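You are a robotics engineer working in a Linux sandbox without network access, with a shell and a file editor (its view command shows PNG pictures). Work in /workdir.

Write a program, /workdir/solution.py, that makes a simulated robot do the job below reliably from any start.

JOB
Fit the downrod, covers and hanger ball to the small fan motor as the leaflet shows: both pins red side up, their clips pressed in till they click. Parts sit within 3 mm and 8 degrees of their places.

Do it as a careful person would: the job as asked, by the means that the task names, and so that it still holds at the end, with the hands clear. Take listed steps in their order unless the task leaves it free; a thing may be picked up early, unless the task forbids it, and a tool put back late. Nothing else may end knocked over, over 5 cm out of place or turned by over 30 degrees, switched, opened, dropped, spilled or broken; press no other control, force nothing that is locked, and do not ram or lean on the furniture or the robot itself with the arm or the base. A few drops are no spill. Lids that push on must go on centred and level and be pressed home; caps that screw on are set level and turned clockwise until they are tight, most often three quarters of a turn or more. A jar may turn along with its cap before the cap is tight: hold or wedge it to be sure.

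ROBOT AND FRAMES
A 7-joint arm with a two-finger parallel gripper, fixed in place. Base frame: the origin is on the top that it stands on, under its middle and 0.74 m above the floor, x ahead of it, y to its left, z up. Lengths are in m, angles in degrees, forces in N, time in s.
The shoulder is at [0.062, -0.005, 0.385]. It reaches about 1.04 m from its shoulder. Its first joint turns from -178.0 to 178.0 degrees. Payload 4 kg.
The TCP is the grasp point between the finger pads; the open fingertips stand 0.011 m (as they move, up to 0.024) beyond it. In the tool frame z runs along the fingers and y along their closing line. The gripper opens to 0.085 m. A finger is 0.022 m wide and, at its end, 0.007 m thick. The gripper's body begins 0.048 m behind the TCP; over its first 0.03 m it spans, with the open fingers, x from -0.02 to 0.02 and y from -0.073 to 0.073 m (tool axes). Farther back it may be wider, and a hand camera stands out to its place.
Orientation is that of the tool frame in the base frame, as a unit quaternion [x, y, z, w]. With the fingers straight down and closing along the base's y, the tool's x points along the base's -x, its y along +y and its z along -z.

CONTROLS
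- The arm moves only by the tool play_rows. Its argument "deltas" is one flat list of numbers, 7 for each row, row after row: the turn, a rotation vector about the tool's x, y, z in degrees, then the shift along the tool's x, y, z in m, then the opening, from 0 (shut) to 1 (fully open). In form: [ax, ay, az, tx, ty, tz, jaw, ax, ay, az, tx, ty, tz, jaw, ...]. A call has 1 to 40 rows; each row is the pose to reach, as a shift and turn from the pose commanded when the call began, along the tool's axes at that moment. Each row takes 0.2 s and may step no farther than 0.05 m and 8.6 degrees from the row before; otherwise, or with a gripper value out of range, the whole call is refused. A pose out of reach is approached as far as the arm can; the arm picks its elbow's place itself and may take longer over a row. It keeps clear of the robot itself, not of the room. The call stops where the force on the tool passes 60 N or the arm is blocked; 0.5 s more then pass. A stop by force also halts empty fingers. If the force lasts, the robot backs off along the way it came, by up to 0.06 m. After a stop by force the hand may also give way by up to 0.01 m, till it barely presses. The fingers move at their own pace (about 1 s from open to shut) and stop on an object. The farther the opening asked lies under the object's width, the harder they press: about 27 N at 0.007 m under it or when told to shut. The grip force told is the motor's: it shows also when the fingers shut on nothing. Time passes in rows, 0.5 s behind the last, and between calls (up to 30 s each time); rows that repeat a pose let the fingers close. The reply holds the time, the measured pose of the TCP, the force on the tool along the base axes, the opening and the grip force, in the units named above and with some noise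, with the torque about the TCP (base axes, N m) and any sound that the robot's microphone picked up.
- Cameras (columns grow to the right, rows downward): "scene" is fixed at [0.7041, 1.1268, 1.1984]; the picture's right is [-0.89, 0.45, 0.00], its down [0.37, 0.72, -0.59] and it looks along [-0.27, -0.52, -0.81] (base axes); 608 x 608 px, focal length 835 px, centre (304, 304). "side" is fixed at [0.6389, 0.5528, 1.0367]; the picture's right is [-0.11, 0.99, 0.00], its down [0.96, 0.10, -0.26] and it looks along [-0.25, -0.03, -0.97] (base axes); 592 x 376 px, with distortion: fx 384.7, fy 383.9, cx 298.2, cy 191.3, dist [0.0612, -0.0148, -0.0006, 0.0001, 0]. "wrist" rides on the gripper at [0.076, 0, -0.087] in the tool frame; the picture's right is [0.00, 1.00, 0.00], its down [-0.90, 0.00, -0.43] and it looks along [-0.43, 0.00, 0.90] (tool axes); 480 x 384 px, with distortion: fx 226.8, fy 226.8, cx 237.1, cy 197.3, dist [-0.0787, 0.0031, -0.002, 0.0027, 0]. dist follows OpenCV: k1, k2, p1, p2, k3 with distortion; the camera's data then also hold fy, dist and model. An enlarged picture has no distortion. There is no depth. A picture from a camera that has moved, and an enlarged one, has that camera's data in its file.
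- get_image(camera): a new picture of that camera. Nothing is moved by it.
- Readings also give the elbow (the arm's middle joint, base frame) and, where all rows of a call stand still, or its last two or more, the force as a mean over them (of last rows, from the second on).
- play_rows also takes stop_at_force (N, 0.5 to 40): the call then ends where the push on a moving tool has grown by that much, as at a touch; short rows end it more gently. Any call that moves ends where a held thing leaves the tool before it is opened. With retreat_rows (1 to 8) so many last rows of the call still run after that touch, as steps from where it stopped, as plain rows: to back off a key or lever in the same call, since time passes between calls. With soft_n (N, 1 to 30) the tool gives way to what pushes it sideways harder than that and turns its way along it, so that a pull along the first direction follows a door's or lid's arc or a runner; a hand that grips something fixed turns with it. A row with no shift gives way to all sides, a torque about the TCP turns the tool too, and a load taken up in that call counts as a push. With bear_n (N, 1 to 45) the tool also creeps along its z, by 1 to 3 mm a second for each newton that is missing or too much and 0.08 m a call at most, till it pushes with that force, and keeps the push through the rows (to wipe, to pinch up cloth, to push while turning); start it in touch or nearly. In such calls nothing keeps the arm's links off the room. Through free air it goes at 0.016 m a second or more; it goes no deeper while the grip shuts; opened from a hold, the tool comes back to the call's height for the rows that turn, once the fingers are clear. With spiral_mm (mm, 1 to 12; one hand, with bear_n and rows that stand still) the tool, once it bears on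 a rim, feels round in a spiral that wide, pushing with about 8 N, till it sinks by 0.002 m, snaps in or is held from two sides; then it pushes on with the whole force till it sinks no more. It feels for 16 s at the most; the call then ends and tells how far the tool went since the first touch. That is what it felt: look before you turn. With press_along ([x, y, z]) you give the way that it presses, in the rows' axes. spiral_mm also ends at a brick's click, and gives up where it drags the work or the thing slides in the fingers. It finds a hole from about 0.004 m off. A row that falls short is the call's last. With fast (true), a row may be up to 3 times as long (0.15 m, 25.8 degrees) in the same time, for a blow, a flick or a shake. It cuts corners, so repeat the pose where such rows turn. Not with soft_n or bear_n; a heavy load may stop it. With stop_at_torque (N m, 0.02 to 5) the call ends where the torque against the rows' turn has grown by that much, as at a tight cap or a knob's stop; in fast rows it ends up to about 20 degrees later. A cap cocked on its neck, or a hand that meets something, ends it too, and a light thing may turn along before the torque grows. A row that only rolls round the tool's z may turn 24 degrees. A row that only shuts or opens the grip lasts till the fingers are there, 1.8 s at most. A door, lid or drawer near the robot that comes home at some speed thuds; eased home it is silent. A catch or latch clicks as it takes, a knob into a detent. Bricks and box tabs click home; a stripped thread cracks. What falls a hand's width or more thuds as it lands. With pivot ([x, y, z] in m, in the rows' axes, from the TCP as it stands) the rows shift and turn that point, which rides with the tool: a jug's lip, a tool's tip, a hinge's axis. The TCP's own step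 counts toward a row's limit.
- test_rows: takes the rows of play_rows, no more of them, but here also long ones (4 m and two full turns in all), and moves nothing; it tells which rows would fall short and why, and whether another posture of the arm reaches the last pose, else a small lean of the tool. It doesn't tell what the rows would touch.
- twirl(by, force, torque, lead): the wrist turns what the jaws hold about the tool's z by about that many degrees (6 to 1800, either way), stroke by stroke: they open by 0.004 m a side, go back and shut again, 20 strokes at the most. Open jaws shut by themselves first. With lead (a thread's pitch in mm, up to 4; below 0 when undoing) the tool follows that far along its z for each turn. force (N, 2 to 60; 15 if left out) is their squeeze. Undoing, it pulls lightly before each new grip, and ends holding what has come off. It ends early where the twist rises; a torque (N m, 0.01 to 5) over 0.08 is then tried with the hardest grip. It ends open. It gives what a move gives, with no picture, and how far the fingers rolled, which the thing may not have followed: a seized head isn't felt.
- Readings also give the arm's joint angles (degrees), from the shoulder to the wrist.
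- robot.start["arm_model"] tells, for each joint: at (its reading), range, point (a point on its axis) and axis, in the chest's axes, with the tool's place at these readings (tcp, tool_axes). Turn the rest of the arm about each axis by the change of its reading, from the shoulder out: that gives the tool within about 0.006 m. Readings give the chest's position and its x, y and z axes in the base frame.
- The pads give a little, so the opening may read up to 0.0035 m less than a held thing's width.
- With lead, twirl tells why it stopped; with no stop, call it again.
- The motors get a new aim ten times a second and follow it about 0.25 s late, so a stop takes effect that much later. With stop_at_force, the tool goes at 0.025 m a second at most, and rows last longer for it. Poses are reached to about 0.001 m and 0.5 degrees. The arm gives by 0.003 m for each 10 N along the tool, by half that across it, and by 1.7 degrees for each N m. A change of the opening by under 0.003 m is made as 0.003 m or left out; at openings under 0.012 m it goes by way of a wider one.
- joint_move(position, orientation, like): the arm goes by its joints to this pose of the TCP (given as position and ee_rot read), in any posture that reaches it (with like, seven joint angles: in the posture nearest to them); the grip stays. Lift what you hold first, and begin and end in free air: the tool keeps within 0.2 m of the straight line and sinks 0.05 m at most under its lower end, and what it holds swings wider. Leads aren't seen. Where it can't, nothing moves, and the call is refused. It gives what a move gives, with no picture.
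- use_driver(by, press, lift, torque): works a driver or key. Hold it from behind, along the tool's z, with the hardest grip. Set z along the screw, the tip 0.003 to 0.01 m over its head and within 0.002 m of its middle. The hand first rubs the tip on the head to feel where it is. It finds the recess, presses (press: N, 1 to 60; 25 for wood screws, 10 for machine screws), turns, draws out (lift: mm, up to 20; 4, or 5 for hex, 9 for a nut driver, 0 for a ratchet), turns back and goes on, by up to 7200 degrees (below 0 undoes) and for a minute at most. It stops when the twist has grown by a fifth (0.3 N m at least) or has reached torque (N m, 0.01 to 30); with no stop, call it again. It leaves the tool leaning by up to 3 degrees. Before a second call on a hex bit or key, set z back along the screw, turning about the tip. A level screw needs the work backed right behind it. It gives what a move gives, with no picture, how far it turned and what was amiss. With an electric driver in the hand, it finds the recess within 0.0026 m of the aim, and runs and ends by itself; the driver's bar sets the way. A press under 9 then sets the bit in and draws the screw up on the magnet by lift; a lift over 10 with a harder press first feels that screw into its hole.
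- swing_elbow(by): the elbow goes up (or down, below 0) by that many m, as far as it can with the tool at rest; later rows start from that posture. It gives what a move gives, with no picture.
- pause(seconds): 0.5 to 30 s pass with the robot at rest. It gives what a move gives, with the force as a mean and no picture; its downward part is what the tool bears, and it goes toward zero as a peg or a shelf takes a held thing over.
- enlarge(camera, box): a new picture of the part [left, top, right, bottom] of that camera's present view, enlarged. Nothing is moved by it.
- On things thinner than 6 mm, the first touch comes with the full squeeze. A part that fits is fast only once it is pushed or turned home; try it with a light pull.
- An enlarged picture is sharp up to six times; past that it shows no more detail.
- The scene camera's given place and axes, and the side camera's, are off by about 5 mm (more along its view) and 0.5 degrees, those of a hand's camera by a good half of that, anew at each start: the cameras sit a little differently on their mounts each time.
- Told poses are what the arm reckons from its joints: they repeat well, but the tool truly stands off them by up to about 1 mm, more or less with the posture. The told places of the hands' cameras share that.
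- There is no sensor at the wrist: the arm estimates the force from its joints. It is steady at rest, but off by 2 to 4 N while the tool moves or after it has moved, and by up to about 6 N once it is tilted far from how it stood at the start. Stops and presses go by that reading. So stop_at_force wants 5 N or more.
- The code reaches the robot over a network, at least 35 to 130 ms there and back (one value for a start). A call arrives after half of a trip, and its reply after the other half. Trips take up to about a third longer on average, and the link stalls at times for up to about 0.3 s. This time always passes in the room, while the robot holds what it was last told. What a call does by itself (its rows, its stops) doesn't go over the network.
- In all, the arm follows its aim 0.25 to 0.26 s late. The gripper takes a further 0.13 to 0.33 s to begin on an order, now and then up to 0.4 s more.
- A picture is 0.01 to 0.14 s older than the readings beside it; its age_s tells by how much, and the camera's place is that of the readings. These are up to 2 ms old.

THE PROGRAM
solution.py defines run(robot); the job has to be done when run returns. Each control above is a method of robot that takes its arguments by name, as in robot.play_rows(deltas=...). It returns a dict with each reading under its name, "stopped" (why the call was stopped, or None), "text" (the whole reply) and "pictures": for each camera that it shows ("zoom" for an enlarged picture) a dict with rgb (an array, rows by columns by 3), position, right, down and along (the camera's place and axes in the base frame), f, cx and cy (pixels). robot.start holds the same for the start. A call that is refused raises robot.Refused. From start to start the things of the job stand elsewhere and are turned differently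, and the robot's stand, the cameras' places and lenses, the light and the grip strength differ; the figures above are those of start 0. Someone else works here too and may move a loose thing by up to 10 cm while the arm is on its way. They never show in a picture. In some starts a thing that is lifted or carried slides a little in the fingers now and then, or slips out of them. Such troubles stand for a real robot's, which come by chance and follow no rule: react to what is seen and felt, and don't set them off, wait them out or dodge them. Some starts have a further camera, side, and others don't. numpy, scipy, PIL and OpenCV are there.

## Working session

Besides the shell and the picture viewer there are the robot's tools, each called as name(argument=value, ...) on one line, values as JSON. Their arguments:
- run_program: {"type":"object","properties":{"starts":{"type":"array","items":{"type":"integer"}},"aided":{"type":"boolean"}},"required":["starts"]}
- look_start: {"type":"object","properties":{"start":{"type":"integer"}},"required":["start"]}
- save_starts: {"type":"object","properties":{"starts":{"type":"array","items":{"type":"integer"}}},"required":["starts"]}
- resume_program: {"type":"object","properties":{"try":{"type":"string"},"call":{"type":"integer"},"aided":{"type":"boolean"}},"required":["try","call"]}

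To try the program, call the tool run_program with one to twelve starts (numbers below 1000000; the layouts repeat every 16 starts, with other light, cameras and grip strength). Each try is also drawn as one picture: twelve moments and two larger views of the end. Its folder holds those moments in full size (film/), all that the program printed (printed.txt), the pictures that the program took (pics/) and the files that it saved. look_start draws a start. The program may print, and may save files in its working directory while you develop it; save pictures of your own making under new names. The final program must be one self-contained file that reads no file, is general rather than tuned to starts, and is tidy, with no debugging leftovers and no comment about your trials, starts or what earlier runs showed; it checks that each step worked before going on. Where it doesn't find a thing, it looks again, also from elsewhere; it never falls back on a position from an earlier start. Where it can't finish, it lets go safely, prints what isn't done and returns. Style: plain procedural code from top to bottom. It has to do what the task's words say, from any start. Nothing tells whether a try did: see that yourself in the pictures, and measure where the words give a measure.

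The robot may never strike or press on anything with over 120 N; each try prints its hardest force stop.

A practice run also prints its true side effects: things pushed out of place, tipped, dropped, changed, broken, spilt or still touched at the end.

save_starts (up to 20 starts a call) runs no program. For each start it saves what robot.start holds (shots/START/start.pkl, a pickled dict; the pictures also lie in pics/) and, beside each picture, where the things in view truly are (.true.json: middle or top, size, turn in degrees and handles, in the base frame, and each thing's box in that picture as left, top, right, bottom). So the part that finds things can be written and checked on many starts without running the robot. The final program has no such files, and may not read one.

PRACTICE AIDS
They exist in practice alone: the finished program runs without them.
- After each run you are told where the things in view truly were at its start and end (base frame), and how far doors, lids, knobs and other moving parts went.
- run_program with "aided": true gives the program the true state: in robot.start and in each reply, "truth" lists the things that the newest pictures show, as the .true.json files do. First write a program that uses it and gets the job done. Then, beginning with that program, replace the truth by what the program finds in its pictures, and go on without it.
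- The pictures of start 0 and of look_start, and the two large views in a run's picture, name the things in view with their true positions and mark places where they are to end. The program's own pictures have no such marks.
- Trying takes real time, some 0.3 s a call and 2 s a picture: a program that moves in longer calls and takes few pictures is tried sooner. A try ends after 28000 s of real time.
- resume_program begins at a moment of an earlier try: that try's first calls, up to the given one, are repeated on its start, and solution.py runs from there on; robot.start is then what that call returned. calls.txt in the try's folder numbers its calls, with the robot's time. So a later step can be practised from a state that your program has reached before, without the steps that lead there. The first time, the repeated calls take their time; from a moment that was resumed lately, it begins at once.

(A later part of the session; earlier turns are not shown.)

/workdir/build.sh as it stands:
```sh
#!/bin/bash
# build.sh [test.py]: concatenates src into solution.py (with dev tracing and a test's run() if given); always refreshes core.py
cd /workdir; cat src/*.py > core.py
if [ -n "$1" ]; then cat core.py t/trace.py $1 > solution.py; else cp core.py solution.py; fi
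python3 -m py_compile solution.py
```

```bash
cd /workdir && grep -n -A8 "def fingertip_presses" src_027/e_plan.py src_029/e_plan.py src_030/e_plan.py | cut -c1-220; for b in 027 029 030 031; do for d in runs/${b}_start*; do echo "== $d"; grep -E "press_from_above|TRUE .*clip|square_up|INJECT" $d/log.txt | cut -c1-110 | head -14; done; done 2>/dev/null | head -330
```

```text
src_027/e_plan.py:89:def fingertip_presses():
src_027/e_plan.py-90-    """Ways to set the fingertips astride the top of a clip's loop: a narrow gap holds it without wedging it round."""
src_027/e_plan.py-91-    return [grip(hand_turn(90 + 90 * side, side * lean), LOOP_TOP, -across * side, 0, 4, 4, 3 * lean + across + 6 * (side < 0))
src_027/e_plan.py-92-            for lean, across, side in product((0, 4, 7, 10, 14), (0, 4, 7), (1, -1))]
src_027/e_plan.py-93-
src_027/e_plan.py-94-
src_027/e_plan.py-95-@cache
src_027/e_plan.py-96-def grips(part):
src_027/e_plan.py-97-    """The ways to hold a part, the best first. Tight ones, for want of room, open less and go nearer to things."""
--
src_029/e_plan.py:89:def fingertip_presses(slant):
src_029/e_plan.py-90-    """Ways to set the fingertips astride a clip's loop, which lies at this slant from the pin's axis.
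src_029/e_plan.py-91-
src_029/e_plan.py-92-    A narrow gap holds the loop without wedging it round."""
src_029/e_plan.py-93-    ways = [grip(hand_turn(90 + 90 * side, side * lean), 41.1 * Z, -across * side, 0, 5, 5, 3 * lean + across + 6 * (side < 0))
src_029/e_plan.py-94-            for lean, across, side in product((0, 4, 7, 10, 14), (0, 4, 7), (1, -1))]
src_029/e_plan.py-95-    return [dict(way, T=turned_about(way["T"], CLIP_PIVOT, turn(X, slant))) for way in ways]
src_029/e_plan.py-96-
src_029/e_plan.py-97-
--
src_030/e_plan.py:89:def fingertip_presses(slant):
src_030/e_plan.py-90-    """Ways to set the shut fingertips on a clip's loop, whose top lies at this slant from the pin's axis."""
src_030/e_plan.py-91-    top = CLIP_PIVOT + np.linalg.norm(CLIP_TOP - CLIP_PIVOT) * Z
src_030/e_plan.py-92-    ways = [grip(hand_turn(90 + 90 * side, side * lean), top, -across * side, 0, 0, 0, 3 * lean + across + 6 * (side < 0))
src_030/e_plan.py-93-            for lean, across, side in product((0, 4, 7, 10), (0, 4, 7), (1, -1))]
src_030/e_plan.py-94-    return [dict(way, T=turned_about(way["T"], CLIP_PIVOT, turn(X, slant))) for way in ways]
src_030/e_plan.py-95-
src_030/e_plan.py-96-
src_030/e_plan.py-97-@cache
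== runs/027_start200
INJECT weak
TRUE spring clip [-20.    4.4 117.8] yaw 1.0 tilt 7
>> press_from_above lower clip
TRUE spring clip [-18.6   4.4 115.8] yaw 1.0 tilt 9
== runs/027_start201
INJECT weak
TRUE spring clip [-20.2   4.4 118. ] yaw 4.2 tilt 6
>> square_up lower clip
TRUE spring clip [-20.2   4.4 118. ] yaw 2.2 tilt 10
TRUE spring clip [-22.3   3.7 118. ] yaw 25.2 tilt 5
>> square_up lower clip
TRUE spring clip [-21.6   5.8 117. ] yaw 10.2 tilt 19
TRUE spring clip [-21.6   4.4 118. ] yaw 6.2 tilt 8
>> square_up lower clip
TRUE spring clip [-21.6   4.4 118. ] yaw 2.2 tilt 10
== runs/027_start202
INJECT weak
TRUE spring clip [-20.2   6.3 117.8] yaw 2.1 tilt 11
TRUE spring clip [-21.7   3.5 117.8] yaw 23.1 tilt 6
>> square_up lower clip
TRUE spring clip [-21.    4.2 117.8] yaw 6.1 tilt 5
>> square_up lower clip
TRUE spring clip [-21.    4.2 117.8] yaw 3.1 tilt 5
>> press_from_above lower clip
TRUE spring clip [-20.2   3.5 116.8] yaw 0.1 tilt 0
INJECT weak
TRUE spring clip [-22.4   2.8 237.8] yaw 4.1 tilt 5
>> press_from_above upper clip
TRUE spring clip [-20.2   0.7 238.8] yaw -10.9 tilt 5
== runs/027_start203
INJECT weak
TRUE spring clip [-20.2   4.1 117.8] yaw -0.0 tilt 5
TRUE spring clip [-18.2  10.1 117.8] yaw -23.0 tilt 5
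TRUE spring clip [-18.2  10.1 117.8] yaw -26.0 tilt 5
TRUE spring clip [-42.2   8.1  83.8] yaw -174.0 tilt 96
TRUE spring clip [-18.2   9.1 117.8] yaw 4.0 tilt 4
TRUE spring clip [-42.2   8.1  83.8] yaw -174.0 tilt 96
TRUE spring clip [-20.2  10.1 116.8] yaw 4.0 tilt 0
== runs/027_start204
INJECT weak
TRUE spring clip [-18.2   5.2 117.9] yaw -18.2 tilt 9
>> square_up lower clip
TRUE spring clip [-19.7   5.2 117.9] yaw -5.2 tilt 7
>> square_up lower clip
TRUE spring clip [-19.6   6.6 117.9] yaw 1.8 tilt 17
TRUE spring clip [-22.5   3.8 117.9] yaw 23.8 tilt 6
>> square_up lower clip
TRUE spring clip [-20.4   4.5 117.9] yaw 2.8 tilt 7
>> press_from_above lower clip
TRUE spring clip [-18.2   3.8 116.9] yaw 1.8 tilt 1
== runs/027_start205
INJECT weak
TRUE spring clip [-18.7   4.6 117.9] yaw -14.9 tilt 5
>> square_up lower clip
TRUE spring clip [-20.1   4.6 117.9] yaw -2.9 tilt 5
>> press_from_above lower clip
TRUE spring clip [-20.1   3.2 116.9] yaw 2.1 tilt 0
TRUE spring clip [-20.1   3.2 116.9] yaw 1.1 tilt 0
INJECT weak
TRUE spring clip [-20.1   4.6 237.9] yaw -11.9 tilt 5
>> square_up upper clip
TRUE spring clip [-20.8   5.3 237.9] yaw -5.9 tilt 5
>> press_from_above upper clip
TRUE spring clip [-20.8   3.9 237.9] yaw 4.1 tilt 4
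TRUE spring clip [-20.1   4.6 237.9] yaw -3.9 tilt 12
== runs/027_start206
INJECT weak
TRUE spring clip [-20.4   4.4 118. ] yaw 5.1 tilt 5
>> square_up lower clip
TRUE spring clip [-19.4   0.4 119. ] yaw 25.1 tilt 10
TRUE spring clip [-17.4   3.4 118. ] yaw -25.9 tilt 6
>> square_up lower clip
TRUE spring clip [-17.4   7.4 117. ] yaw 0.1 tilt 21
TRUE spring clip [-18.4   4.4 118. ] yaw 1.1 tilt 4
>> press_from_above lower clip
TRUE spring clip [-18.4   3.4 117. ] yaw 0.1 tilt 1
INJECT weak
TRUE spring clip [-19.4   3.4 238. ] yaw 0.1 tilt 4
>> press_from_above upper clip
TRUE spring clip [-19.4   2.4 237. ] yaw 3.1 tilt 0
== runs/027_start207
INJECT weak
TRUE spring clip [-20.8   4.5 118. ] yaw -0.9 tilt 6
>> press_from_above lower clip
TRUE spring clip [-19.8   3.5 117. ] yaw -4.9 tilt 1
INJECT weak
TRUE spring clip [-21.8   3.5 238. ] yaw 3.1 tilt 5
>> press_from_above upper clip
TRUE spring clip [-21.8   0.5 236. ] yaw 3.1 tilt 16
TRUE spring clip [-21.8   0.5 238. ] yaw 2.1 tilt 1
== runs/027_start208
INJECT weak
TRUE spring clip [-19.8   3.9 118. ] yaw 2.9 tilt 4
>> press_from_above lower clip
TRUE spring clip [-19.8   3.9 117. ] yaw 0.9 tilt 4
TRUE spring clip [-19.8   2.9 117. ] yaw 0.9 tilt 0
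INJECT weak
TRUE spring clip [-19.8   5.  238. ] yaw 2.9 tilt 4
>> press_from_above upper clip
TRUE spring clip [-17.8   1.  239. ] yaw -14.1 tilt 5
TRUE spring clip [-18.8   4.  238. ] yaw 7.9 tilt 5
>> square_up upper clip
TRUE spring clip [-16.8   4.  238. ] yaw -22.1 tilt 6
TRUE spring clip [-18.8   4.  238. ] yaw -19.1 tilt 6
>> square_up upper clip
== runs/027_start209
INJECT weak
TRUE spring clip [-31.  -16.   84.8] yaw -126.9 tilt 95
== runs/027_start210
INJECT weak
TRUE spring clip [-20.6   4.5 117.9] yaw -10.1 tilt 4
>> square_up lower clip
TRUE spring clip [-20.6   4.5 117.9] yaw -2.1 tilt 5
>> press_from_above lower clip
TRUE spring clip [-19.6   3.5 116.9] yaw -3.1 tilt 1
TRUE spring clip [-19.6   3.5 116.9] yaw -3.1 tilt 0
INJECT weak
TRUE spring clip [-21.6   4.5 237.9] yaw -0.1 tilt 4
>> press_from_above upper clip
TRUE spring clip [-23.6   1.5 237.9] yaw 19.9 tilt 5
TRUE spring clip [-19.6   3.5 237.9] yaw -2.1 tilt 6
>> press_from_above upper clip
TRUE spring clip [-18.6   1.5 238.9] yaw -20.1 tilt 6
== runs/027_start211
INJECT weak
TRUE spring clip [-20.9   3.5 118.3] yaw 2.2 tilt 3
>> press_from_above lower clip
TRUE spring clip [-19.5   3.5 117.3] yaw 1.2 tilt 3
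TRUE spring clip [-20.9   3.5 117.3] yaw 1.2 tilt 0
INJECT weak
TRUE spring clip [-20.2   2.9 238.3] yaw 3.2 tilt 4
>> press_from_above upper clip
TRUE spring clip [-20.9  10.6 226.3] yaw 2.2 tilt 77
TRUE spring clip [-16.    1.4 168.3] yaw -27.8 tilt 110
TRUE spring clip [-16.7   5.  168.3] yaw -29.8 tilt 110
== runs/029_start212
INJECT weak
TRUE spring clip [-21.4   3.1 118.1] yaw 1.0 tilt 5
>> press_from_above lower clip
TRUE spring clip [-21.4   3.1 117.1] yaw 2.0 tilt 1
>> square_up lower clip
TRUE spring clip [-20.7   2.4 117.1] yaw 1.0 tilt 0
>> square_up lower clip
TRUE spring clip [-20.7   2.4 117.1] yaw 2.0 tilt 3
TRUE spring clip [-22.1   2.4 117.1] yaw 2.0 tilt 0
TRUE spring clip [-22.1   2.4 117.1] yaw 2.0 tilt 0
== runs/029_start213
INJECT weak
TRUE spring clip [-20.5   3.6 118. ] yaw 1.2 tilt 5
>> press_from_above lower clip
TRUE spring clip [-19.8   2.9 117. ] yaw 1.2 tilt 1
TRUE spring clip [-19.8   2.9 117. ] yaw 1.2 tilt 0
INJECT weak
TRUE spring clip [-20.5   2.2 238. ] yaw 3.2 tilt 3
TRUE spring clip [-19.8   2.9 117. ] yaw 1.2 tilt 0
>> press_from_above upper clip
>> square_up upper clip
TRUE spring clip [-19.8   2.9 239. ] yaw 1.2 tilt 6
TRUE spring clip [-19.8   4.3 117. ] yaw 1.2 tilt 6
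>> press_from_above upper clip
TRUE spring clip [-22.6   2.9 238. ] yaw 27.2 tilt 6
== runs/029_start214
INJECT weak
TRUE spring clip [-20.1   4.2 118.1] yaw 2.9 tilt 5
>> press_from_above lower clip
TRUE spring clip [-19.4   3.5 117.1] yaw 0.9 tilt 1
TRUE spring clip [-19.4   3.5 118.1] yaw -0.1 tilt 1
INJECT weak
TRUE spring clip [-19.4   4.9 238.1] yaw -1.1 tilt 4
TRUE spring clip [-19.4   3.5 118.1] yaw -0.1 tilt 0
>> press_from_above upper clip
>> press_from_above upper clip
TRUE spring clip [-20.8   3.5 238.1] yaw 14.9 tilt 6
TRUE spring clip [-19.4   0.7 118.1] yaw 0.9 tilt 15
>> square_up upper clip
TRUE spring clip [-20.1   4.2 238.1] yaw -2.1 tilt 8
== runs/029_start215
INJECT weak
TRUE spring clip [-21.6   3.  117.9] yaw 2.1 tilt 6
>> press_from_above lower clip
TRUE spring clip [-21.6   3.  116.9] yaw 3.1 tilt 4
TRUE spring clip [-21.6   2.  116.9] yaw 2.1 tilt 0
TRUE spring clip [-20.6   2.  116.9] yaw 2.1 tilt 0
INJECT weak
TRUE spring clip [-20.6   3.  237.9] yaw 2.1 tilt 4
TRUE spring clip [-20.6   2.  116.9] yaw 2.1 tilt 0
>> press_from_above upper clip
>> square_up upper clip
TRUE spring clip [-21.6   4.  237.9] yaw 0.1 tilt 9
TRUE spring clip [-20.6   2.  116.9] yaw 2.1 tilt 0
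>> press_from_above upper clip
== runs/029_start216
INJECT weak
TRUE spring clip [-21.4   4.6 117.9] yaw -2.9 tilt 5
>> press_from_above lower clip
TRUE spring clip [-20.7   3.9 116.9] yaw -2.9 tilt 1
>> square_up lower clip
TRUE spring clip [-20.7   3.9 116.9] yaw -3.9 tilt 0
>> square_up lower clip
TRUE spring clip [-20.7   3.9 116.9] yaw -3.9 tilt 0
>> square_up lower clip
TRUE spring clip [-20.7   3.9 116.9] yaw -3.9 tilt 0
>> square_up lower clip
TRUE spring clip [-20.7   3.9 116.9] yaw -3.9 tilt 0
TRUE spring clip [-20.7   3.9 116.9] yaw -3.9 tilt 0
INJECT weak
== runs/029_start217
== runs/029_start218
INJECT weak
TRUE spring clip [-27.8   4.3 118. ] yaw 18.4 tilt 6
>> square_up lower clip
TRUE spring clip [-27.8   4.3 118. ] yaw 12.4 tilt 6
>> press_from_above lower clip
TRUE spring clip [-27.1   3.6 117. ] yaw 15.4 tilt 0
>> square_up lower clip
TRUE spring clip [-27.1   3.6 117. ] yaw 15.4 tilt 1
>> square_up lower clip
TRUE spring clip [-27.1   3.6 117. ] yaw 15.4 tilt 0
>> square_up lower clip
TRUE spring clip [-25.7   3.6 117. ] yaw 15.4 tilt 0
TRUE spring clip [-27.1   3.6 117. ] yaw 15.4 tilt 0
>> square_up lower clip
== runs/029_start219
INJECT weak
TRUE spring clip [-20.    4.2 117.9] yaw 1.1 tilt 5
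>> square_up lower clip
TRUE spring clip [-20.    5.2 117.9] yaw 3.1 tilt 13
>> press_from_above lower clip
TRUE spring clip [-20.    4.2 116.9] yaw 1.1 tilt 10
TRUE spring clip [-21.    3.2 116.9] yaw 0.1 tilt 0
TRUE spring clip [-21.    3.2 116.9] yaw 0.1 tilt 0
INJECT weak
TRUE spring clip [-21.    3.2 237.9] yaw 3.1 tilt 5
TRUE spring clip [-21.    3.2 116.9] yaw 0.1 tilt 0
>> press_from_above upper clip
TRUE spring clip [-19.    2.2 237.9] yaw -21.9 tilt 6
TRUE spring clip [-21.    3.2 116.9] yaw 1.1 tilt 2
== runs/029_start220
INJECT weak
TRUE spring clip [-20.3   4.9 117.9] yaw 0.0 tilt 12
>> press_from_above lower clip
>> press_from_above lower clip
TRUE spring clip [-19.6   5.6 115.9] yaw -2.0 tilt 17
TRUE spring clip [-19.6   2.7 116.9] yaw -3.0 tilt 0
== runs/029_start221
INJECT weak
TRUE spring clip [-20.3   4.4 117.9] yaw -1.0 tilt 5
>> press_from_above lower clip
TRUE spring clip [-20.3   4.4 116.9] yaw -1.0 tilt 4
>> square_up lower clip
TRUE spring clip [-21.    3.7 116.9] yaw -1.0 tilt 0
>> square_up lower clip
TRUE spring clip [-21.    3.7 116.9] yaw -1.0 tilt 0
>> square_up lower clip
TRUE spring clip [-21.    3.7 116.9] yaw -1.0 tilt 0
>> square_up lower clip
TRUE spring clip [-21.    3.7 116.9] yaw -1.0 tilt 0
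INJECT weak
TRUE spring clip [-19.6   3.7 237.9] yaw 2.0 tilt 5
== runs/029_start222
== runs/029_start223
INJECT weak
TRUE spring clip [-20.4   3.3 118. ] yaw 0.7 tilt 7
>> press_from_above lower clip
TRUE spring clip [-20.4   2.3 117. ] yaw -2.3 tilt 0
TRUE spring clip [-20.4   2.3 117. ] yaw -2.3 tilt 0
INJECT weak
TRUE spring clip [-20.4   2.4 238. ] yaw 3.7 tilt 4
TRUE spring clip [-20.4   2.3 117. ] yaw -2.3 tilt 0
>> press_from_above upper clip
>> press_from_above upper clip
>> square_up upper clip
TRUE spring clip [-19.4   2.4 238. ] yaw 7.7 tilt 6
TRUE spring clip [-20.4   2.3 117. ] yaw -1.3 tilt 3
>> press_from_above upper clip
== runs/030_start175
TRUE spring clip [-19.7   3.3 117.9] yaw 5.0 tilt 5
>> square_up lower clip
TRUE spring clip [-19.7   4.3 117.9] yaw -2.0 tilt 8
>> press_from_above lower clip
TRUE spring clip [-19.7   3.3 116.9] yaw 6.0 tilt 1
== runs/030_start191
TRUE spring clip [-20.    3.2 117.9] yaw -0.0 tilt 1
TRUE spring clip [-21.    2.2 236.9] yaw -0.0 tilt 0
== runs/030_start199
TRUE spring clip [-21.3   3.1 118. ] yaw -2.9 tilt 3
TRUE spring clip [-21.3   2.1 237. ] yaw 2.1 tilt 0
TRUE spring clip [-22.3   2.1 237. ] yaw 2.1 tilt 0
== runs/030_start212
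INJECT weak
TRUE spring clip [-21.4   4.5 118.2] yaw 3.0 tilt 9
>> press_from_above lower clip
TRUE spring clip [-21.4   3.1 117.2] yaw 1.0 tilt 0
TRUE spring clip [-21.4   3.1 117.2] yaw 1.0 tilt 0
INJECT weak
TRUE spring clip [-21.3   3.1 238.2] yaw -2.0 tilt 5
TRUE spring clip [-21.4   3.1 117.2] yaw 1.0 tilt 0
>> press_from_above upper clip
TRUE spring clip [-25.6   3.1 236.2] yaw 18.0 tilt 17
>> square_up upper clip
TRUE spring clip [-23.5   2.4 236.2] yaw 8.0 tilt 5
>> square_up upper clip
TRUE spring clip [-23.5   2.4 236.2] yaw 3.0 tilt 3
== runs/030_start215
INJECT weak
TRUE spring clip [-21.6   3.  118. ] yaw 2.1 tilt 5
>> press_from_above lower clip
TRUE spring clip [-20.6   2.  117. ] yaw 2.1 tilt 2
TRUE spring clip [-20.6   2.  117. ] yaw 2.1 tilt 0
INJECT weak
TRUE spring clip [-21.6   3.  238. ] yaw 4.1 tilt 4
TRUE spring clip [-20.6   2.  117. ] yaw 2.1 tilt 0
>> press_from_above upper clip
TRUE spring clip [-20.6   1.  236. ] yaw 7.1 tilt 7
TRUE spring clip [-21.6   2.  118. ] yaw 3.1 tilt 0
>> square_up upper clip
TRUE spring clip [-20.6   2.  236. ] yaw 0.1 tilt 1
TRUE spring clip [-20.6   3.  117. ] yaw 2.1 tilt 7
== runs/030_start218
INJECT weak
TRUE spring clip [-20.    3.6 118. ] yaw 0.4 tilt 5
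>> press_from_above lower clip
TRUE spring clip [-20.    3.6 117. ] yaw 0.4 tilt 1
TRUE spring clip [-20.    3.6 117. ] yaw 0.4 tilt 0
== runs/030_start220
INJECT weak
TRUE spring clip [-19.6   4.2 118. ] yaw -4.0 tilt 8
>> press_from_above lower clip
TRUE spring clip [-18.2   2.8 117. ] yaw -4.0 tilt 2
```

```bash
cd /workdir && cat t/cyaw.py t/servo.py && ./build.sh t/stress.py && python3 -m t.cyaw 017 019 026 030 031 2>&1 | tail -70
```

```text
# at each in-pad click: the pads' yaw and pitch against the kit, the estimate, and the true yaw afterwards
import re,sys,glob,pickle
from dev import *
def P(txt):
    v=[np.array(x.split(),float) for x in re.findall(r'\[([^\]]*)\]',txt)[:2]]
    T=shift(v[0]); T[:3,:3]=Rotation.from_euler('ZYX',v[1],degrees=True).as_matrix(); return T
for f in sorted(sum((glob.glob(f'runs/{p}_start*/log.txt') for p in sys.argv[1:]),[])):
    L=open(f).read().split('\n'); run=f.split('/')[1]
    for i,l in enumerate(L):
        if "'snap'" not in l: continue
        ann=[x for x in L[:i] if x.startswith('>> ')]
        if any(a.startswith('>> press_from') for a in ann[-2:]): continue
        name=ann[-1].split(' ',2)[2][:10]
        T=P(l[l.index(' t '):]); n=T[:3,1]*np.sign(T[0,1])
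        F=re.search(r'F \[([^\]]*)\]',l)[1]; 
        est=[x for x in L[:i] if name+' change' in x][-1]; E=P(est.split('now')[1])
        plan=[x for x in L[:i] if x.startswith('PLAN '+name) and 'cost' in x][-1]
        vs=[int(x.split()[1]) for x in L[i:] if x.startswith('   view')][:14]; tr=None
        for v in vs:
            d=pickle.load(open(f'runs/{run}/view{v:03d}.pkl','rb')); K=d['things']['board'][0]
            g=lambda w:[(round(wrapped(t['yaw']-heading(K[:3,0])),1),t.get('tilt')) for t in d['truth'] or [] if w in t['name'] and np.linalg.norm(carry(inverse(K),1000*np.array(t['centre']))-[0,0,112 if 'lower' in name else 232])<45]
            if g('clip') and not d['things'][name][1]: tr=(g('clip')[0],g('pin')[:1]); break
        print(run[:3],run[9:],name[0],'pads yaw %+.1f pitch %+.1f'%(heading(n),np.degrees(np.arcsin(n[2]))),'est %+.1f'%heading(E[:3,0]),'true',tr,'F',' '.join(F.split()),re.search(r"\('\[([^\]]*)\] \[([^\]]*)\]",plan)[2].split()[:2])
import re,sys,glob,pickle
from dev import *
def V(x,k=0): return np.array(re.findall(r'\[([^\]]*)\]',x)[k].split(),float)
R=[]
for f in sorted(sum((glob.glob(f'runs/{p}_start*/log.txt') for p in sys.argv[1:]),[])):
    L=open(f).read().split('\n'); run=f.split('/')[1]
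    for i,l in enumerate(L):
        if not l.startswith('>> press_down lower'): continue
        ann=[x for x in L[:i] if x.startswith('>> ')]
        if ann[-1].startswith('>> press_from'): continue
        P=[];F=[]
        for x in L[i+1:]:
            if not x.startswith(' #') or ' t ' not in x: break
            P.append(V(x[x.index(' t '):])); F.append(V(x[x.index(' F '):]))
            if 'snap' in x: break
        if 'snap' not in x: continue
        t0=V([x for x in L[:i] if ' pause ' in x][-1].split(' t ')[1])
        vw=view(run,[int(x.split()[1]) for x in L[:i] if x.startswith('   view') and 'wrist' in x][-1]); t1=(inverse(vw['things']['board'][0])@vw['tool'])[:3,3]; creep=t1-t0; t0=t1
        c=V([x for x in L[:i] if 'lower clip change' in x][-1].split('now')[1]); pl=[x for x in L[:i] if 'lower pin change' in x][-1]; p=V(pl.split('now')[1]); short=V(pl.split('misfit')[1])[0]
        line=t0[0]+(p[0]-36.55-max(0,short-0.6))-c[0]
        d=np.array(P)[:,0]-line; tr=None
        for v in [int(x.split()[1]) for x in L[i:] if x.startswith('   view')][:14]:
            q=pickle.load(open(f'runs/{run}/view{v:03d}.pkl','rb')); K=q['things']['board'][0]
            g=[wrapped(t['yaw']-heading(K[:3,0])) for t in q['truth'] or [] if 'clip' in t['name'] and np.linalg.norm(carry(inverse(K),1000*np.array(t['centre']))-[0,0,112])<45]
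            if g and not q['things']['lower clip'][1]: tr=g[0]; break
        if tr is None: continue
        lean=V(x[x.index(' t '):],1)[1]
        print(run[:3],run[9:],'yaw %+4.1f'%tr,'short %+.1f'%short,'ctr %+.1f'%(line-t0[0]),'creep',creep.round(1),'Fx %+.1f'%(F[-1][0]-np.mean(F[:3],0)[0]),'sum %+.1f'%d.sum(),' '.join('%+.1f(%.0f)'%(a,b[2]-F[0][2]) for a,b in zip(d,F))); R.append((tr,d[-1],d[-2],d[-3:].mean(),d.sum(),short,F[-1][0]-np.mean(F[:3],0)[0],line-t0[0]))
print(np.corrcoef(np.array(R).T)[0])
017 130 u pads yaw -1.2 pitch -0.2 est +0.4 true None F 0.6 0.6 6.4 ['90.', '0.']
017 131 l pads yaw -1.0 pitch +0.4 est -0.4 true None F 1. 5.4 11.9 ['90.', '25.']
017 131 u pads yaw -1.3 pitch +0.5 est -1.0 true None F -1.5 1.3 9.3 ['-90.', '0.']
017 132 l pads yaw +0.9 pitch +0.3 est +0.6 true None F 0.1 6.2 9.2 ['90.', '32.']
017 133 l pads yaw -0.2 pitch -0.9 est +1.1 true None F -0.9 2.3 7.6 ['-90.', '-32.']
017 134 l pads yaw -0.6 pitch +0.3 est +0.0 true None F 0.1 6.9 9.4 ['-90.', '-32.']
017 134 u pads yaw -0.5 pitch +0.2 est -1.8 true None F -1. 2.1 7.5 ['-90.', '0.']
017 135 l pads yaw -0.5 pitch +0.2 est -0.1 true None F -2.1 5.3 10.7 ['90.', '40.']
017 135 u pads yaw +1.1 pitch +0.9 est +0.0 true None F 0.7 1. 9. ['-90.', '0.']
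017 136 l pads yaw +0.8 pitch +0.3 est +0.5 true None F -0.7 5.6 9.7 ['90.', '32.']
017 136 u pads yaw +1.4 pitch +0.8 est -0.4 true None F -0.1 2.1 10.9 ['-88.4', '-0.8']
017 137 l pads yaw -0.1 pitch +0.2 est -0.0 true None F 2.2 4.6 8.8 ['90.', '32.']
017 140 l pads yaw -0.4 pitch -0.5 est -0.5 true None F -1.1 1.7 6.3 ['90.', '32.']
017 140 u pads yaw +1.5 pitch -0.7 est +1.1 true None F -2.4 2.3 11.3 ['90.', '0.']
017 143 l pads yaw +0.2 pitch -0.1 est +0.4 true None F 1.2 4.6 9.9 ['90.', '32.']
017 143 u pads yaw -1.9 pitch +0.3 est -0.4 true None F 1.2 1.3 6.6 ['-90.', '0.']
019 154 l pads yaw -0.8 pitch -0.1 est -0.7 true None F -1.9 5.9 13.7 ['90.', '25.']
019 154 u pads yaw -0.7 pitch +0.5 est -1.9 true None F -0. -2.1 7.1 ['-90.', '0.']
019 155 l pads yaw +0.7 pitch +0.3 est +1.1 true None F -0.6 3.1 7.1 ['90.', '32.']
019 155 u pads yaw -0.2 pitch +0.3 est -0.5 true None F -1.4 1.1 4.2 ['-90.', '0.']
019 157 l pads yaw +0.7 pitch +0.2 est +1.1 true None F 0.4 -1.1 7.6 ['90.', '32.']
019 157 u pads yaw -1.0 pitch +0.5 est -1.0 true None F -1.4 -0.7 13.5 ['-90.', '0.']
019 158 l pads yaw +0.4 pitch +0.3 est -0.1 true None F -2.1 3.6 8.4 ['-90.', '-32.']
019 158 u pads yaw +0.1 pitch +0.9 est +0.9 true None F -1.5 0.8 11.3 ['-90.', '0.']
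019 160 l pads yaw -0.2 pitch -0.1 est -0.4 true None F 2.4 -1.6 6.4 ['90.', '32.']
019 160 u pads yaw -0.1 pitch +0.9 est -0.6 true None F -0.6 -0.5 11.8 ['-90.', '0.']
019 162 l pads yaw -0.5 pitch -0.5 est +0.7 true None F 0.1 3.7 13. ['90.', '25.']
019 162 u pads yaw -0.7 pitch -0.4 est -0.7 true None F -1.6 1. 9.2 ['90.', '0.']
019 164 l pads yaw +0.7 pitch +0.4 est +0.7 true None F -0.4 6.9 15.6 ['90.', '32.']
019 164 u pads yaw +0.3 pitch +0.9 est +0.6 true None F -2.1 -0.3 9.8 ['-90.', '0.']
019 165 l pads yaw +0.5 pitch -0.1 est +0.9 true None F 1.9 3.5 7.3 ['-90.', '-32.']
019 167 l pads yaw +1.6 pitch +0.2 est +1.3 true None F -1.7 6.2 13.4 ['90.', '40.']
019 167 u pads yaw -2.4 pitch -0.1 est -2.7 true None F -2.9 -1.6 3.4 ['-90.', '0.']
019 169 l pads yaw -0.3 pitch +0.0 est +0.3 true None F -2.1 -0.2 6.8 ['90.', '32.']
019 169 u pads yaw -2.3 pitch +0.4 est -1.6 true None F -2.9 -0.8 13.4 ['-90.', '0.']
019 172 l pads yaw +0.2 pitch -0.0 est -0.3 true None F 1. 1. 4.9 ['90.', '32.']
019 172 u pads yaw +0.3 pitch -0.2 est +0.3 true None F -0.6 1.2 7.7 ['90.', '0.']
026 188 l pads yaw -0.5 pitch -0.4 est -0.7 true ((2.0, 7), [(-0.0, 7)]) F 0.9 -3.7 7.1 ['90.', '32.']
026 188 u pads yaw +0.4 pitch -0.7 est +1.0 true ((1.0, 1), [(-0.0, 1)]) F -0. -1. 7.9 ['90.', '0.']
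026 189 l pads yaw -89.1 pitch -0.1 est +9.9 true ((-8.7, 0), [(0.3, 0)]) F 0.9 4.9 11.7 ['90.', '25.']
026 189 u pads yaw -4.1 pitch +0.6 est -3.8 true ((-4.7, 0), [(-3.7, 0)]) F 0.8 1.3 11.4 ['-90.', '0.']
026 190 l pads yaw -0.5 pitch +0.6 est -0.6 true ((-0.0, 0), [(-0.0, 0)]) F 1.5 1.6 6.2 ['-90.', '-32.']
026 190 u pads yaw -3.0 pitch +0.7 est -2.3 true ((-3.0, 0), [(-2.0, 0)]) F 0.4 1.2 7.3 ['-90.', '0.']
026 191 l pads yaw +0.2 pitch +0.3 est +0.8 true ((-2.0, 0), [(-0.0, 0)]) F 0.3 3.6 11.4 ['90.', '32.']
026 192 l pads yaw -0.2 pitch -0.1 est -0.6 true ((-4.8, 0), [(0.2, 0)]) F 0.2 2.1 12. ['90.', '32.']
026 192 u pads yaw -1.0 pitch +0.6 est -0.5 true ((-0.8, 0), [(0.2, 0)]) F 1.4 -0.9 8.2 ['-90.', '0.']
026 193 l pads yaw -0.7 pitch -0.7 est -0.4 true ((-7.1, 1), [(-0.1, 1)]) F 0.9 0.4 6.5 ['-90.', '-32.']
026 193 u pads yaw -1.5 pitch -0.3 est -3.1 true ((-2.1, 0), [(-1.1, 0)]) F -1.5 -1.6 6.2 ['-90.', '0.']
026 194 l pads yaw +0.4 pitch -0.4 est +1.0 true ((-0.1, 0), [(-0.1, 0)]) F -2.7 4.3 6.6 ['90.', '32.']
026 194 u pads yaw +1.9 pitch -0.0 est +1.0 true ((1.9, 0), [(1.9, 0)]) F -2.2 -0.2 7.8 ['90.', '0.']
026 195 l pads yaw +0.7 pitch +0.1 est +2.0 true ((6.1, 0), [(0.1, 0)]) F 0.1 6.9 14.3 ['-90.', '-25.']
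026 195 u pads yaw +0.7 pitch -0.3 est +0.2 true ((0.1, 0), [(1.1, 0)]) F 0.4 -0.1 8.7 ['-90.', '0.']
026 196 l pads yaw +0.3 pitch +0.1 est +0.5 true ((-0.0, 1), [(-0.0, 1)]) F 1.1 6.8 14.5 ['90.', '32.']
026 196 u pads yaw -1.2 pitch +0.8 est -1.0 true ((-0.0, 2), [(-1.0, 2)]) F -1. -1.3 6.5 ['-90.', '0.']
026 197 l pads yaw -0.4 pitch +0.8 est +0.5 true ((-4.0, 1), [(0.0, 1)]) F 2.3 3.6 15. ['-90.', '-32.']
026 197 u pads yaw +0.3 pitch +0.9 est +0.7 true ((0.0, 0), [(0.0, 0)]) F 2.6 -1.6 11.4 ['-90.', '0.']
026 198 l pads yaw +0.5 pitch -0.4 est +0.9 true ((-3.0, 4), [(0.0, 4)]) F -1.1 5.4 11.9 ['-90.', '-32.']
026 198 u pads yaw -1.1 pitch +0.9 est -1.2 true ((-1.0, 0), [(-1.0, 0)]) F -1.2 0.4 7.1 ['-90.', '0.']
030 175 u pads yaw +1.9 pitch +0.2 est +1.2 true None F 0.2 1.1 14.4 ['-90.', '0.']
030 191 l pads yaw +0.8 pitch -0.0 est +1.0 true ((-0.0, 1), [(1.0, 1)]) F 0.9 5.4 12.1 ['90.', '32.']
030 191 u pads yaw +0.1 pitch +0.2 est +1.0 true ((-0.0, 0), [(2.0, 0)]) F 0.2 2. 9.4 ['-90.', '0.']
030 199 l pads yaw +0.8 pitch +0.4 est +1.2 true ((-2.9, 3), [(1.1, 3)]) F 1.4 5.1 11. ['90.', '32.']
030 199 u pads yaw +1.8 pitch +0.4 est +1.9 true ((2.1, 0), [(2.1, 0)]) F -0.9 1.3 4.9 ['-90.', '0.']
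031 212 l pads yaw +0.2 pitch +0.7 est +0.0 true ((-0.0, 0), [(-0.0, 0)]) F -0.6 8.1 13.5 ['90.', '40.']
031 218 l pads yaw +2.0 pitch -0.7 est +1.6 true ((2.4, 1), [(0.4, 1)]) F 3.6 2.8 5.6 ['90.', '32.']
031 220 l pads yaw -1.2 pitch -0.6 est -0.7 true ((-1.0, 7), [(0.0, 7)]) F -1.1 7.9 14.7 ['90.', '32.']
031 224 l pads yaw -0.4 pitch +0.4 est -1.2 true ((-4.9, 1), [(0.1, 1)]) F -0.8 9.4 17.3 ['90.', '32.']
031 225 l pads yaw -0.2 pitch +1.2 est +0.4 true ((-5.8, 2), [(0.2, 2)]) F 0.7 6.4 13.8 ['-90.', '-32.']
031 226 l pads yaw +0.7 pitch +0.3 est +0.9 true ((0.0, 2), [(-1.0, 2)]) F -1.4 2. 7. ['90.', '25.']
031 227 l pads yaw -0.8 pitch +0.1 est -0.9 true ((-5.0, 1), [(-0.0, 1)]) F -1.5 5.4 15.8 ['90.', '25.']
```

```bash
cd /workdir && python3 -m t.servo 026 030 031 2>&1 | tail -50; cat t/trace.py | head -120
```

```text
026 188 yaw +2.0 short +0.2 ctr -0.0 creep [-0.7  1.  -0.2] Fx -0.5 sum +0.5 +0.8(0) +0.4(-0) +0.3(0) +0.3(2) -0.4(4) -0.6(4) -0.0(6) -0.0(6)
026 189 yaw -8.7 short +0.7 ctr -4.5 creep [-0.9  0.8  0.4] Fx +0.0 sum +34.0 +6.3(0) +6.9(2) +7.1(4) +7.5(7) +6.0(7)
026 190 yaw -0.0 short -0.0 ctr -0.3 creep [-0.4  0.5 -0.3] Fx -0.3 sum +1.0 +0.1(0) -0.1(1) -0.4(0) +0.6(1) +0.8(4) +0.1(6) -0.2(6) +0.3(8)
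026 191 yaw -2.0 short -0.1 ctr +0.2 creep [ 0.1 -0.1  0.1] Fx +0.9 sum +2.7 +0.2(0) -0.1(-1) +0.1(-1) +0.3(1) +0.2(4) +0.2(5) +0.7(7) +0.5(8) -0.6(9) +0.4(10) +0.8(11) +0.2(11) +0.1(11)
026 192 yaw -4.8 short +0.1 ctr +0.2 creep [-0.3  0.  -0.1] Fx +0.5 sum +2.4 +0.0(0) +0.1(-0) +0.1(-1) +0.3(1) +0.3(2) +0.5(4) +0.2(6) +0.1(7) +0.0(7) +0.4(7) +0.0(8) +0.2(9)
026 193 yaw -7.1 short -0.0 ctr -0.1 creep [0.2 0.2 0.2] Fx +0.7 sum +0.4 -0.3(0) -0.3(-0) -0.5(-0) +0.3(-1) -0.3(1) +0.0(3) +0.7(4) +0.4(6)
026 194 yaw -0.1 short +0.1 ctr +0.5 creep [ 0.1 -0.8  0.6] Fx +0.2 sum -1.0 -0.4(0) +0.6(-1) -0.0(0) -0.0(2) -0.3(4) -1.0(6) -0.3(7) +0.5(6)
026 195 yaw +6.1 short +0.3 ctr -1.1 creep [-1.3  0.2 -0.1] Fx -1.1 sum +1.9 +1.0(0) -0.3(-1) -0.3(0) +0.5(2) +0.0(2) -0.4(5) +0.6(8) +0.8(10) -1.2(10) +1.0(12) -0.4(12) +0.3(13)
026 196 yaw -0.0 short +0.0 ctr +0.1 creep [-0.8  0.4  0.4] Fx -0.2 sum +3.7 +0.6(0) -0.1(-1) +0.4(-0) +0.4(-0) -0.1(2) +0.3(4) -0.1(6) +0.1(7) +0.8(9) +0.8(11) +0.4(13) +0.1(14) +0.5(15)
026 197 yaw -4.0 short +0.4 ctr -0.0 creep [ 0.7  0.8 -0.6] Fx -1.3 sum +0.4 -1.5(0) +0.5(-1) -0.4(0) -0.0(2) +0.1(5) +0.6(7) +0.9(10) -0.1(11) +0.1(11) +0.4(13)
026 198 yaw -3.0 short -0.0 ctr +1.2 creep [-0.1 -0.2  0.1] Fx -0.3 sum +1.2 -0.6(0) +0.6(-0) +0.8(-1) -0.3(0) -0.3(2) -0.3(5) +0.0(7) +0.4(9) +0.5(11)
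030 191 yaw -0.0 short -0.0 ctr -0.1 creep [-0.   0.2 -0.1] Fx +1.4 sum +1.9 +0.3(0) -0.4(-1) -0.5(-1) -0.0(0) +0.3(3) +0.6(4) +0.3(6) +0.6(8) +0.2(9) +0.3(11) -0.0(12) +0.3(11)
030 199 yaw -2.9 short +0.2 ctr -0.3 creep [-0.1  0.4 -0.2] Fx -0.1 sum +0.9 +0.4(0) -0.7(-0) -0.4(-0) +0.4(1) +0.4(2) -0.3(5) +0.0(5) +0.7(7) +0.4(8) -0.3(9) -0.4(10) +0.6(11)
031 212 yaw -0.0 short -0.1 ctr +0.2 creep [-0.1  0.3 -0.2] Fx +0.0 sum +1.6 +0.0(0) -0.1(-1) -0.2(-1) +0.3(0) +0.4(2) -0.2(4) +0.2(6) +0.2(8) +0.2(9) +0.7(10) -0.1(12) +0.0(13)
031 218 yaw +2.4 short +0.0 ctr +0.2 creep [ 0.2 -0.3 -0. ] Fx +0.8 sum -0.2 -0.7(0) +0.6(-1) -0.5(-0) +0.5(-2) +0.4(0) -0.1(4) -0.2(4) +0.1(5) +0.1(5)
031 220 yaw -1.0 short +0.1 ctr -0.3 creep [ 0.9  0.3 -0.1] Fx -0.3 sum -3.0 -0.5(0) -0.5(0) -0.0(-0) -0.5(3) -0.1(5) +0.1(6) +0.5(7) -1.0(9) -0.2(10) -0.5(12) -0.2(12) +0.2(13) +0.2(13) -0.2(14)
031 224 yaw -4.9 short +0.1 ctr -0.1 creep [0.6 0.  0.3] Fx -0.7 sum +0.9 -0.8(0) +0.3(0) +0.2(1) -0.3(2) -0.5(5) -0.3(6) +0.6(8) +0.8(10) +0.8(12) -0.2(13) +0.0(14) +0.0(16)
031 225 yaw -5.8 short +1.1 ctr -0.6 creep [ 0.2  0.7 -0.5] Fx +0.2 sum +4.0 +0.4(0) -0.8(-1) +0.3(-1) +1.1(2) +0.1(6) +0.3(8) +0.5(11) +0.8(12) +0.4(13) +0.2(13) +0.6(15) +0.5(14)
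031 226 yaw +0.0 short +0.0 ctr -0.0 creep [-0.  -0.7 -0.2] Fx -1.5 sum +0.2 -0.0(0) +0.2(-0) +0.1(-0) -0.2(2) +0.1(4) +0.1(6) +0.2(7)
031 227 yaw -5.0 short +0.0 ctr -0.2 creep [ 0.5  0.3 -0.2] Fx +0.4 sum +2.8 -0.5(0) +0.1(0) +0.2(1) +0.5(2) -0.2(5) +0.5(6) +0.9(8) +0.3(10) +0.6(12) +0.3(13) +0.3(15) +0.4(16)
[ 1.   -0.48 -0.54 -0.48 -0.47 -0.37 -0.21  0.33]


# ======== development tracing
import pickle, time, traceback
np.set_printoptions(precision=1, suppress=True, linewidth=200)
_log = [None]; _n = [0]; _t0 = time.time()
def log(*a):
    if _log[0] is None: _log[0] = open('log.txt', 'a', buffering=1)
    print(*a, file=_log[0])
def pose_text(T):
    return '%s %s' % (np.round(T[:3, 3], 1), np.round(Rotation.from_matrix(T[:3, :3]).as_euler('ZYX', degrees=True), 1))
def in_kit(T):
    return inverse(kit()) @ T if 'motor' in things else T
class Traced:
    def __init__(s, robot): s.r = robot; s.start = robot.start; s.Refused = robot.Refused; s.n = 0
    def __getattr__(s, name):
        def call(**k):
            extra = {a: b for a, b in k.items() if a not in ('deltas', 'position', 'orientation', 'like')}
            try: r = getattr(s.r, name)(**k)
            except s.Refused as e:
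                log('  REFUSED', name, e, np.round(k.get('like', 0))); raise
            s.n += 1
            if 'position' in r:
                T = shift(1000 * np.array(r['position'])); T[:3, :3] = Rotation.from_quat(r['ee_rot']).as_matrix()
                known = ('stopped', 'text', 't', 'position', 'ee_rot', 'force', 'wrist_torque', 'width', 'grasp_force', 'joint angles', 'elbow', "joints allow a turn about the tool's z of", 'chest position', 'chest axes', 'truth', 'pictures')
                log(' #%d' % s.n, name[:5], extra or '', 't', r['t'], pose_text(in_kit(T)), 'F', in_kit(np.eye(4))[:3, :3] @ r['force'], 'w', round(r['width'] * 1000, 1), ('STOP ' + r['stopped'][11:50]) if r['stopped'] else '', {a: b for a, b in r.items() if a not in known and a != 'mean force' and not a.startswith('stopped')} or '', np.round(r['joint angles']).astype(int) if name == 'joint_move' else '')
            else: log(' #%d' % s.n, name, k.get('camera', r['text'][:200]))
            if 'truth' in r: rig['truth'] = r['truth']
            return r
        return call
_make_view = make_view
def make_view(picture, camera):
    v = _make_view(picture, camera); _n[0] += 1; v['id'] = _n[0]
    with open('view%03d.pkl' % _n[0], 'wb') as f:
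        pickle.dump(dict(picture={k: (cv2.imencode('.png', np.asarray(x).astype(np.uint8))[1] if k == 'rgb' else x) for k, x in picture.items()}, camera=camera, joints=rig['joints'], arm=rig['arm'], tool=rig['tool'], width=rig['width'], mount=rig['mount'], drift=rig['drift'], call=getattr(rig['robot'], 'n', 0),
                         lens={k: l['T'] for k, l in rig['lens'].items()}, things={k: (t['T'], t['held']) for k, t in things.items()}, truth=rig.get('truth')), f)
    log('   view', _n[0], camera)
    return v

def checkpoint(label):
    n = rig['robot'].n
    state = dict(rig={k: v for k, v in rig.items() if k != 'robot' and not isinstance(k, tuple)}, things={k: {a: b for a, b in t.items() if a != 'shape'} for k, t in things.items()}, n=n, view=_n[0])
    pickle.dump(state, open('state%03d.pkl' % n, 'wb')); log('==== checkpoint', label, 'call', n)
def restore(robot, run, n):
    state = pickle.load(open('/workdir/runs/%s/state%03d.pkl' % (run, n), 'rb'))
    rig.clear(); things.clear(); rig.update(state['rig'], robot=Traced(robot)); rig['robot'].n = state['n']; _n[0] = state['view']
    for k, t in state['things'].items(): things[k] = dict(t, shape=SHAPES[k.split()[-1]])
    log('restored', run, n, 'off by', np.array(robot.start['position']) * 1000 - rig['tool'][:3, 3] if 'position' in robot.start else '')

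def _wrap(name, after):
    f = globals()[name]
    def g(*a, **k):
        t = time.process_time(); before = {n: th['T'] for n, th in things.items()}
        r = f(*a, **k)
        try: after(r, before, time.process_time() - t, *a, **k)
        except Exception as e: log('trace hook failed', name, repr(e))
        return r
    globals()[name] = g
_last = {}
_wrap('fit', lambda r, b, t, *a, **k: _last.update(found=r.round(2).tolist()))
def _obs(r, before, t, views, free, fixed=()):
    log('OBSERVE', 'ok' if r > SEEN else 'BAD', free, list(fixed), '%.2f' % r, _last['found'][:2], 'drift', pose_text(rig['drift']))
    for n in free:
        m = ''
        if n in SEATS and SEATS[n][0] in things and misfit(n)[1] < 40: m = 'misfit %s' % np.round(misfit(n), 1)
        log('     ', n, 'change', pose_text(inverse(before[n]) @ things[n]['T']), 'now', pose_text(in_kit(pose_of(n))), m)
_wrap('observe', _obs)
def _lik(r, before, t, views, name, guesses, resting=False):
    log('LIKELIEST', name, 'of', len(guesses), 'q %.2f colour %.2f' % r[:2], pose_text(inverse(things[name]['T']) @ r[2]['T'] if r[2]['held'] else in_kit(r[2]['T'])), 'cpu %.0f' % t)
_wrap('likeliest', _lik)
_wrap('recognise', lambda r, b, t, name, T, fallen=None: log('RECOGNISE', name, r, fallen, pose_text(in_kit(T)), 'cpu %.0f' % t))
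_wrap('finds_it_slid', lambda r, b, t, name, g: log('SLID?', name, r))
_wrap('stations_of', lambda r, b, t, name: log('STATIONS', name, np.round(r[:2]).tolist()) if 'clip' in name else None)
_wrap('shows_clip', lambda r, b, t, name, s: log('shows', s[0], r))
def _plan(r, before, t, name, goals, *a, **k):
    log('PLAN', name, 'cpu %.0f' % t, None if r is None else (pose_text(r[0]['T']), 'w %.0f cost %.0f' % (r[0]['width'], r[0]['cost']), 'place ' + pose_text(in_kit(r[2])) if r[2] is not None else 'direct short %.0f roll %.0f' % (r[1]['short'], r[1]['roll'])))
_wrap('plan_taking', _plan)
_wrap('calibrate', lambda *a: log('CALIBRATE', _last['found'], pose_text(rig['lens']['wrist']['T'])))
_wrap('calibrate_scene_camera', lambda *a: log('SCENE', _last['found'], pose_text(rig['lens']['scene']['T'])))
_wrap('survey', lambda *a: checkpoint('survey'))
def _done(r, b, t, name):
    log('DONE', name, np.round(misfit(name), 1), pose_text(in_kit(pose_of(name)))); rig['done'] = rig.get('done', []) + [name]; checkpoint(name)
_wrap('fit_part', _done)
def _announce(name):
    f = globals()[name]
    def g(*a, **k):
        log('>>', name, *[x for x in a if isinstance(x, (str, float, int))]); return f(*a, **k)
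    globals()[name] = g
for _f in ('pick', 'lift', 'lay_down', 'bring_in', 'slide_home', 'click_home', 'let_go', 'recover', 'put_aside', 'inspect_pin', 'find_hole', 'press_down', 'roll_upright', 'stand_tall', 'search', 'press_from_above', 'square_up', 'right_pin', 'inspect_clip', 'show_pin'): _announce(_f)
def _trouble(self, *a): log('TROUBLE', *a); Exception.__init__(self, *a)
Trouble.__init__ = _trouble
```

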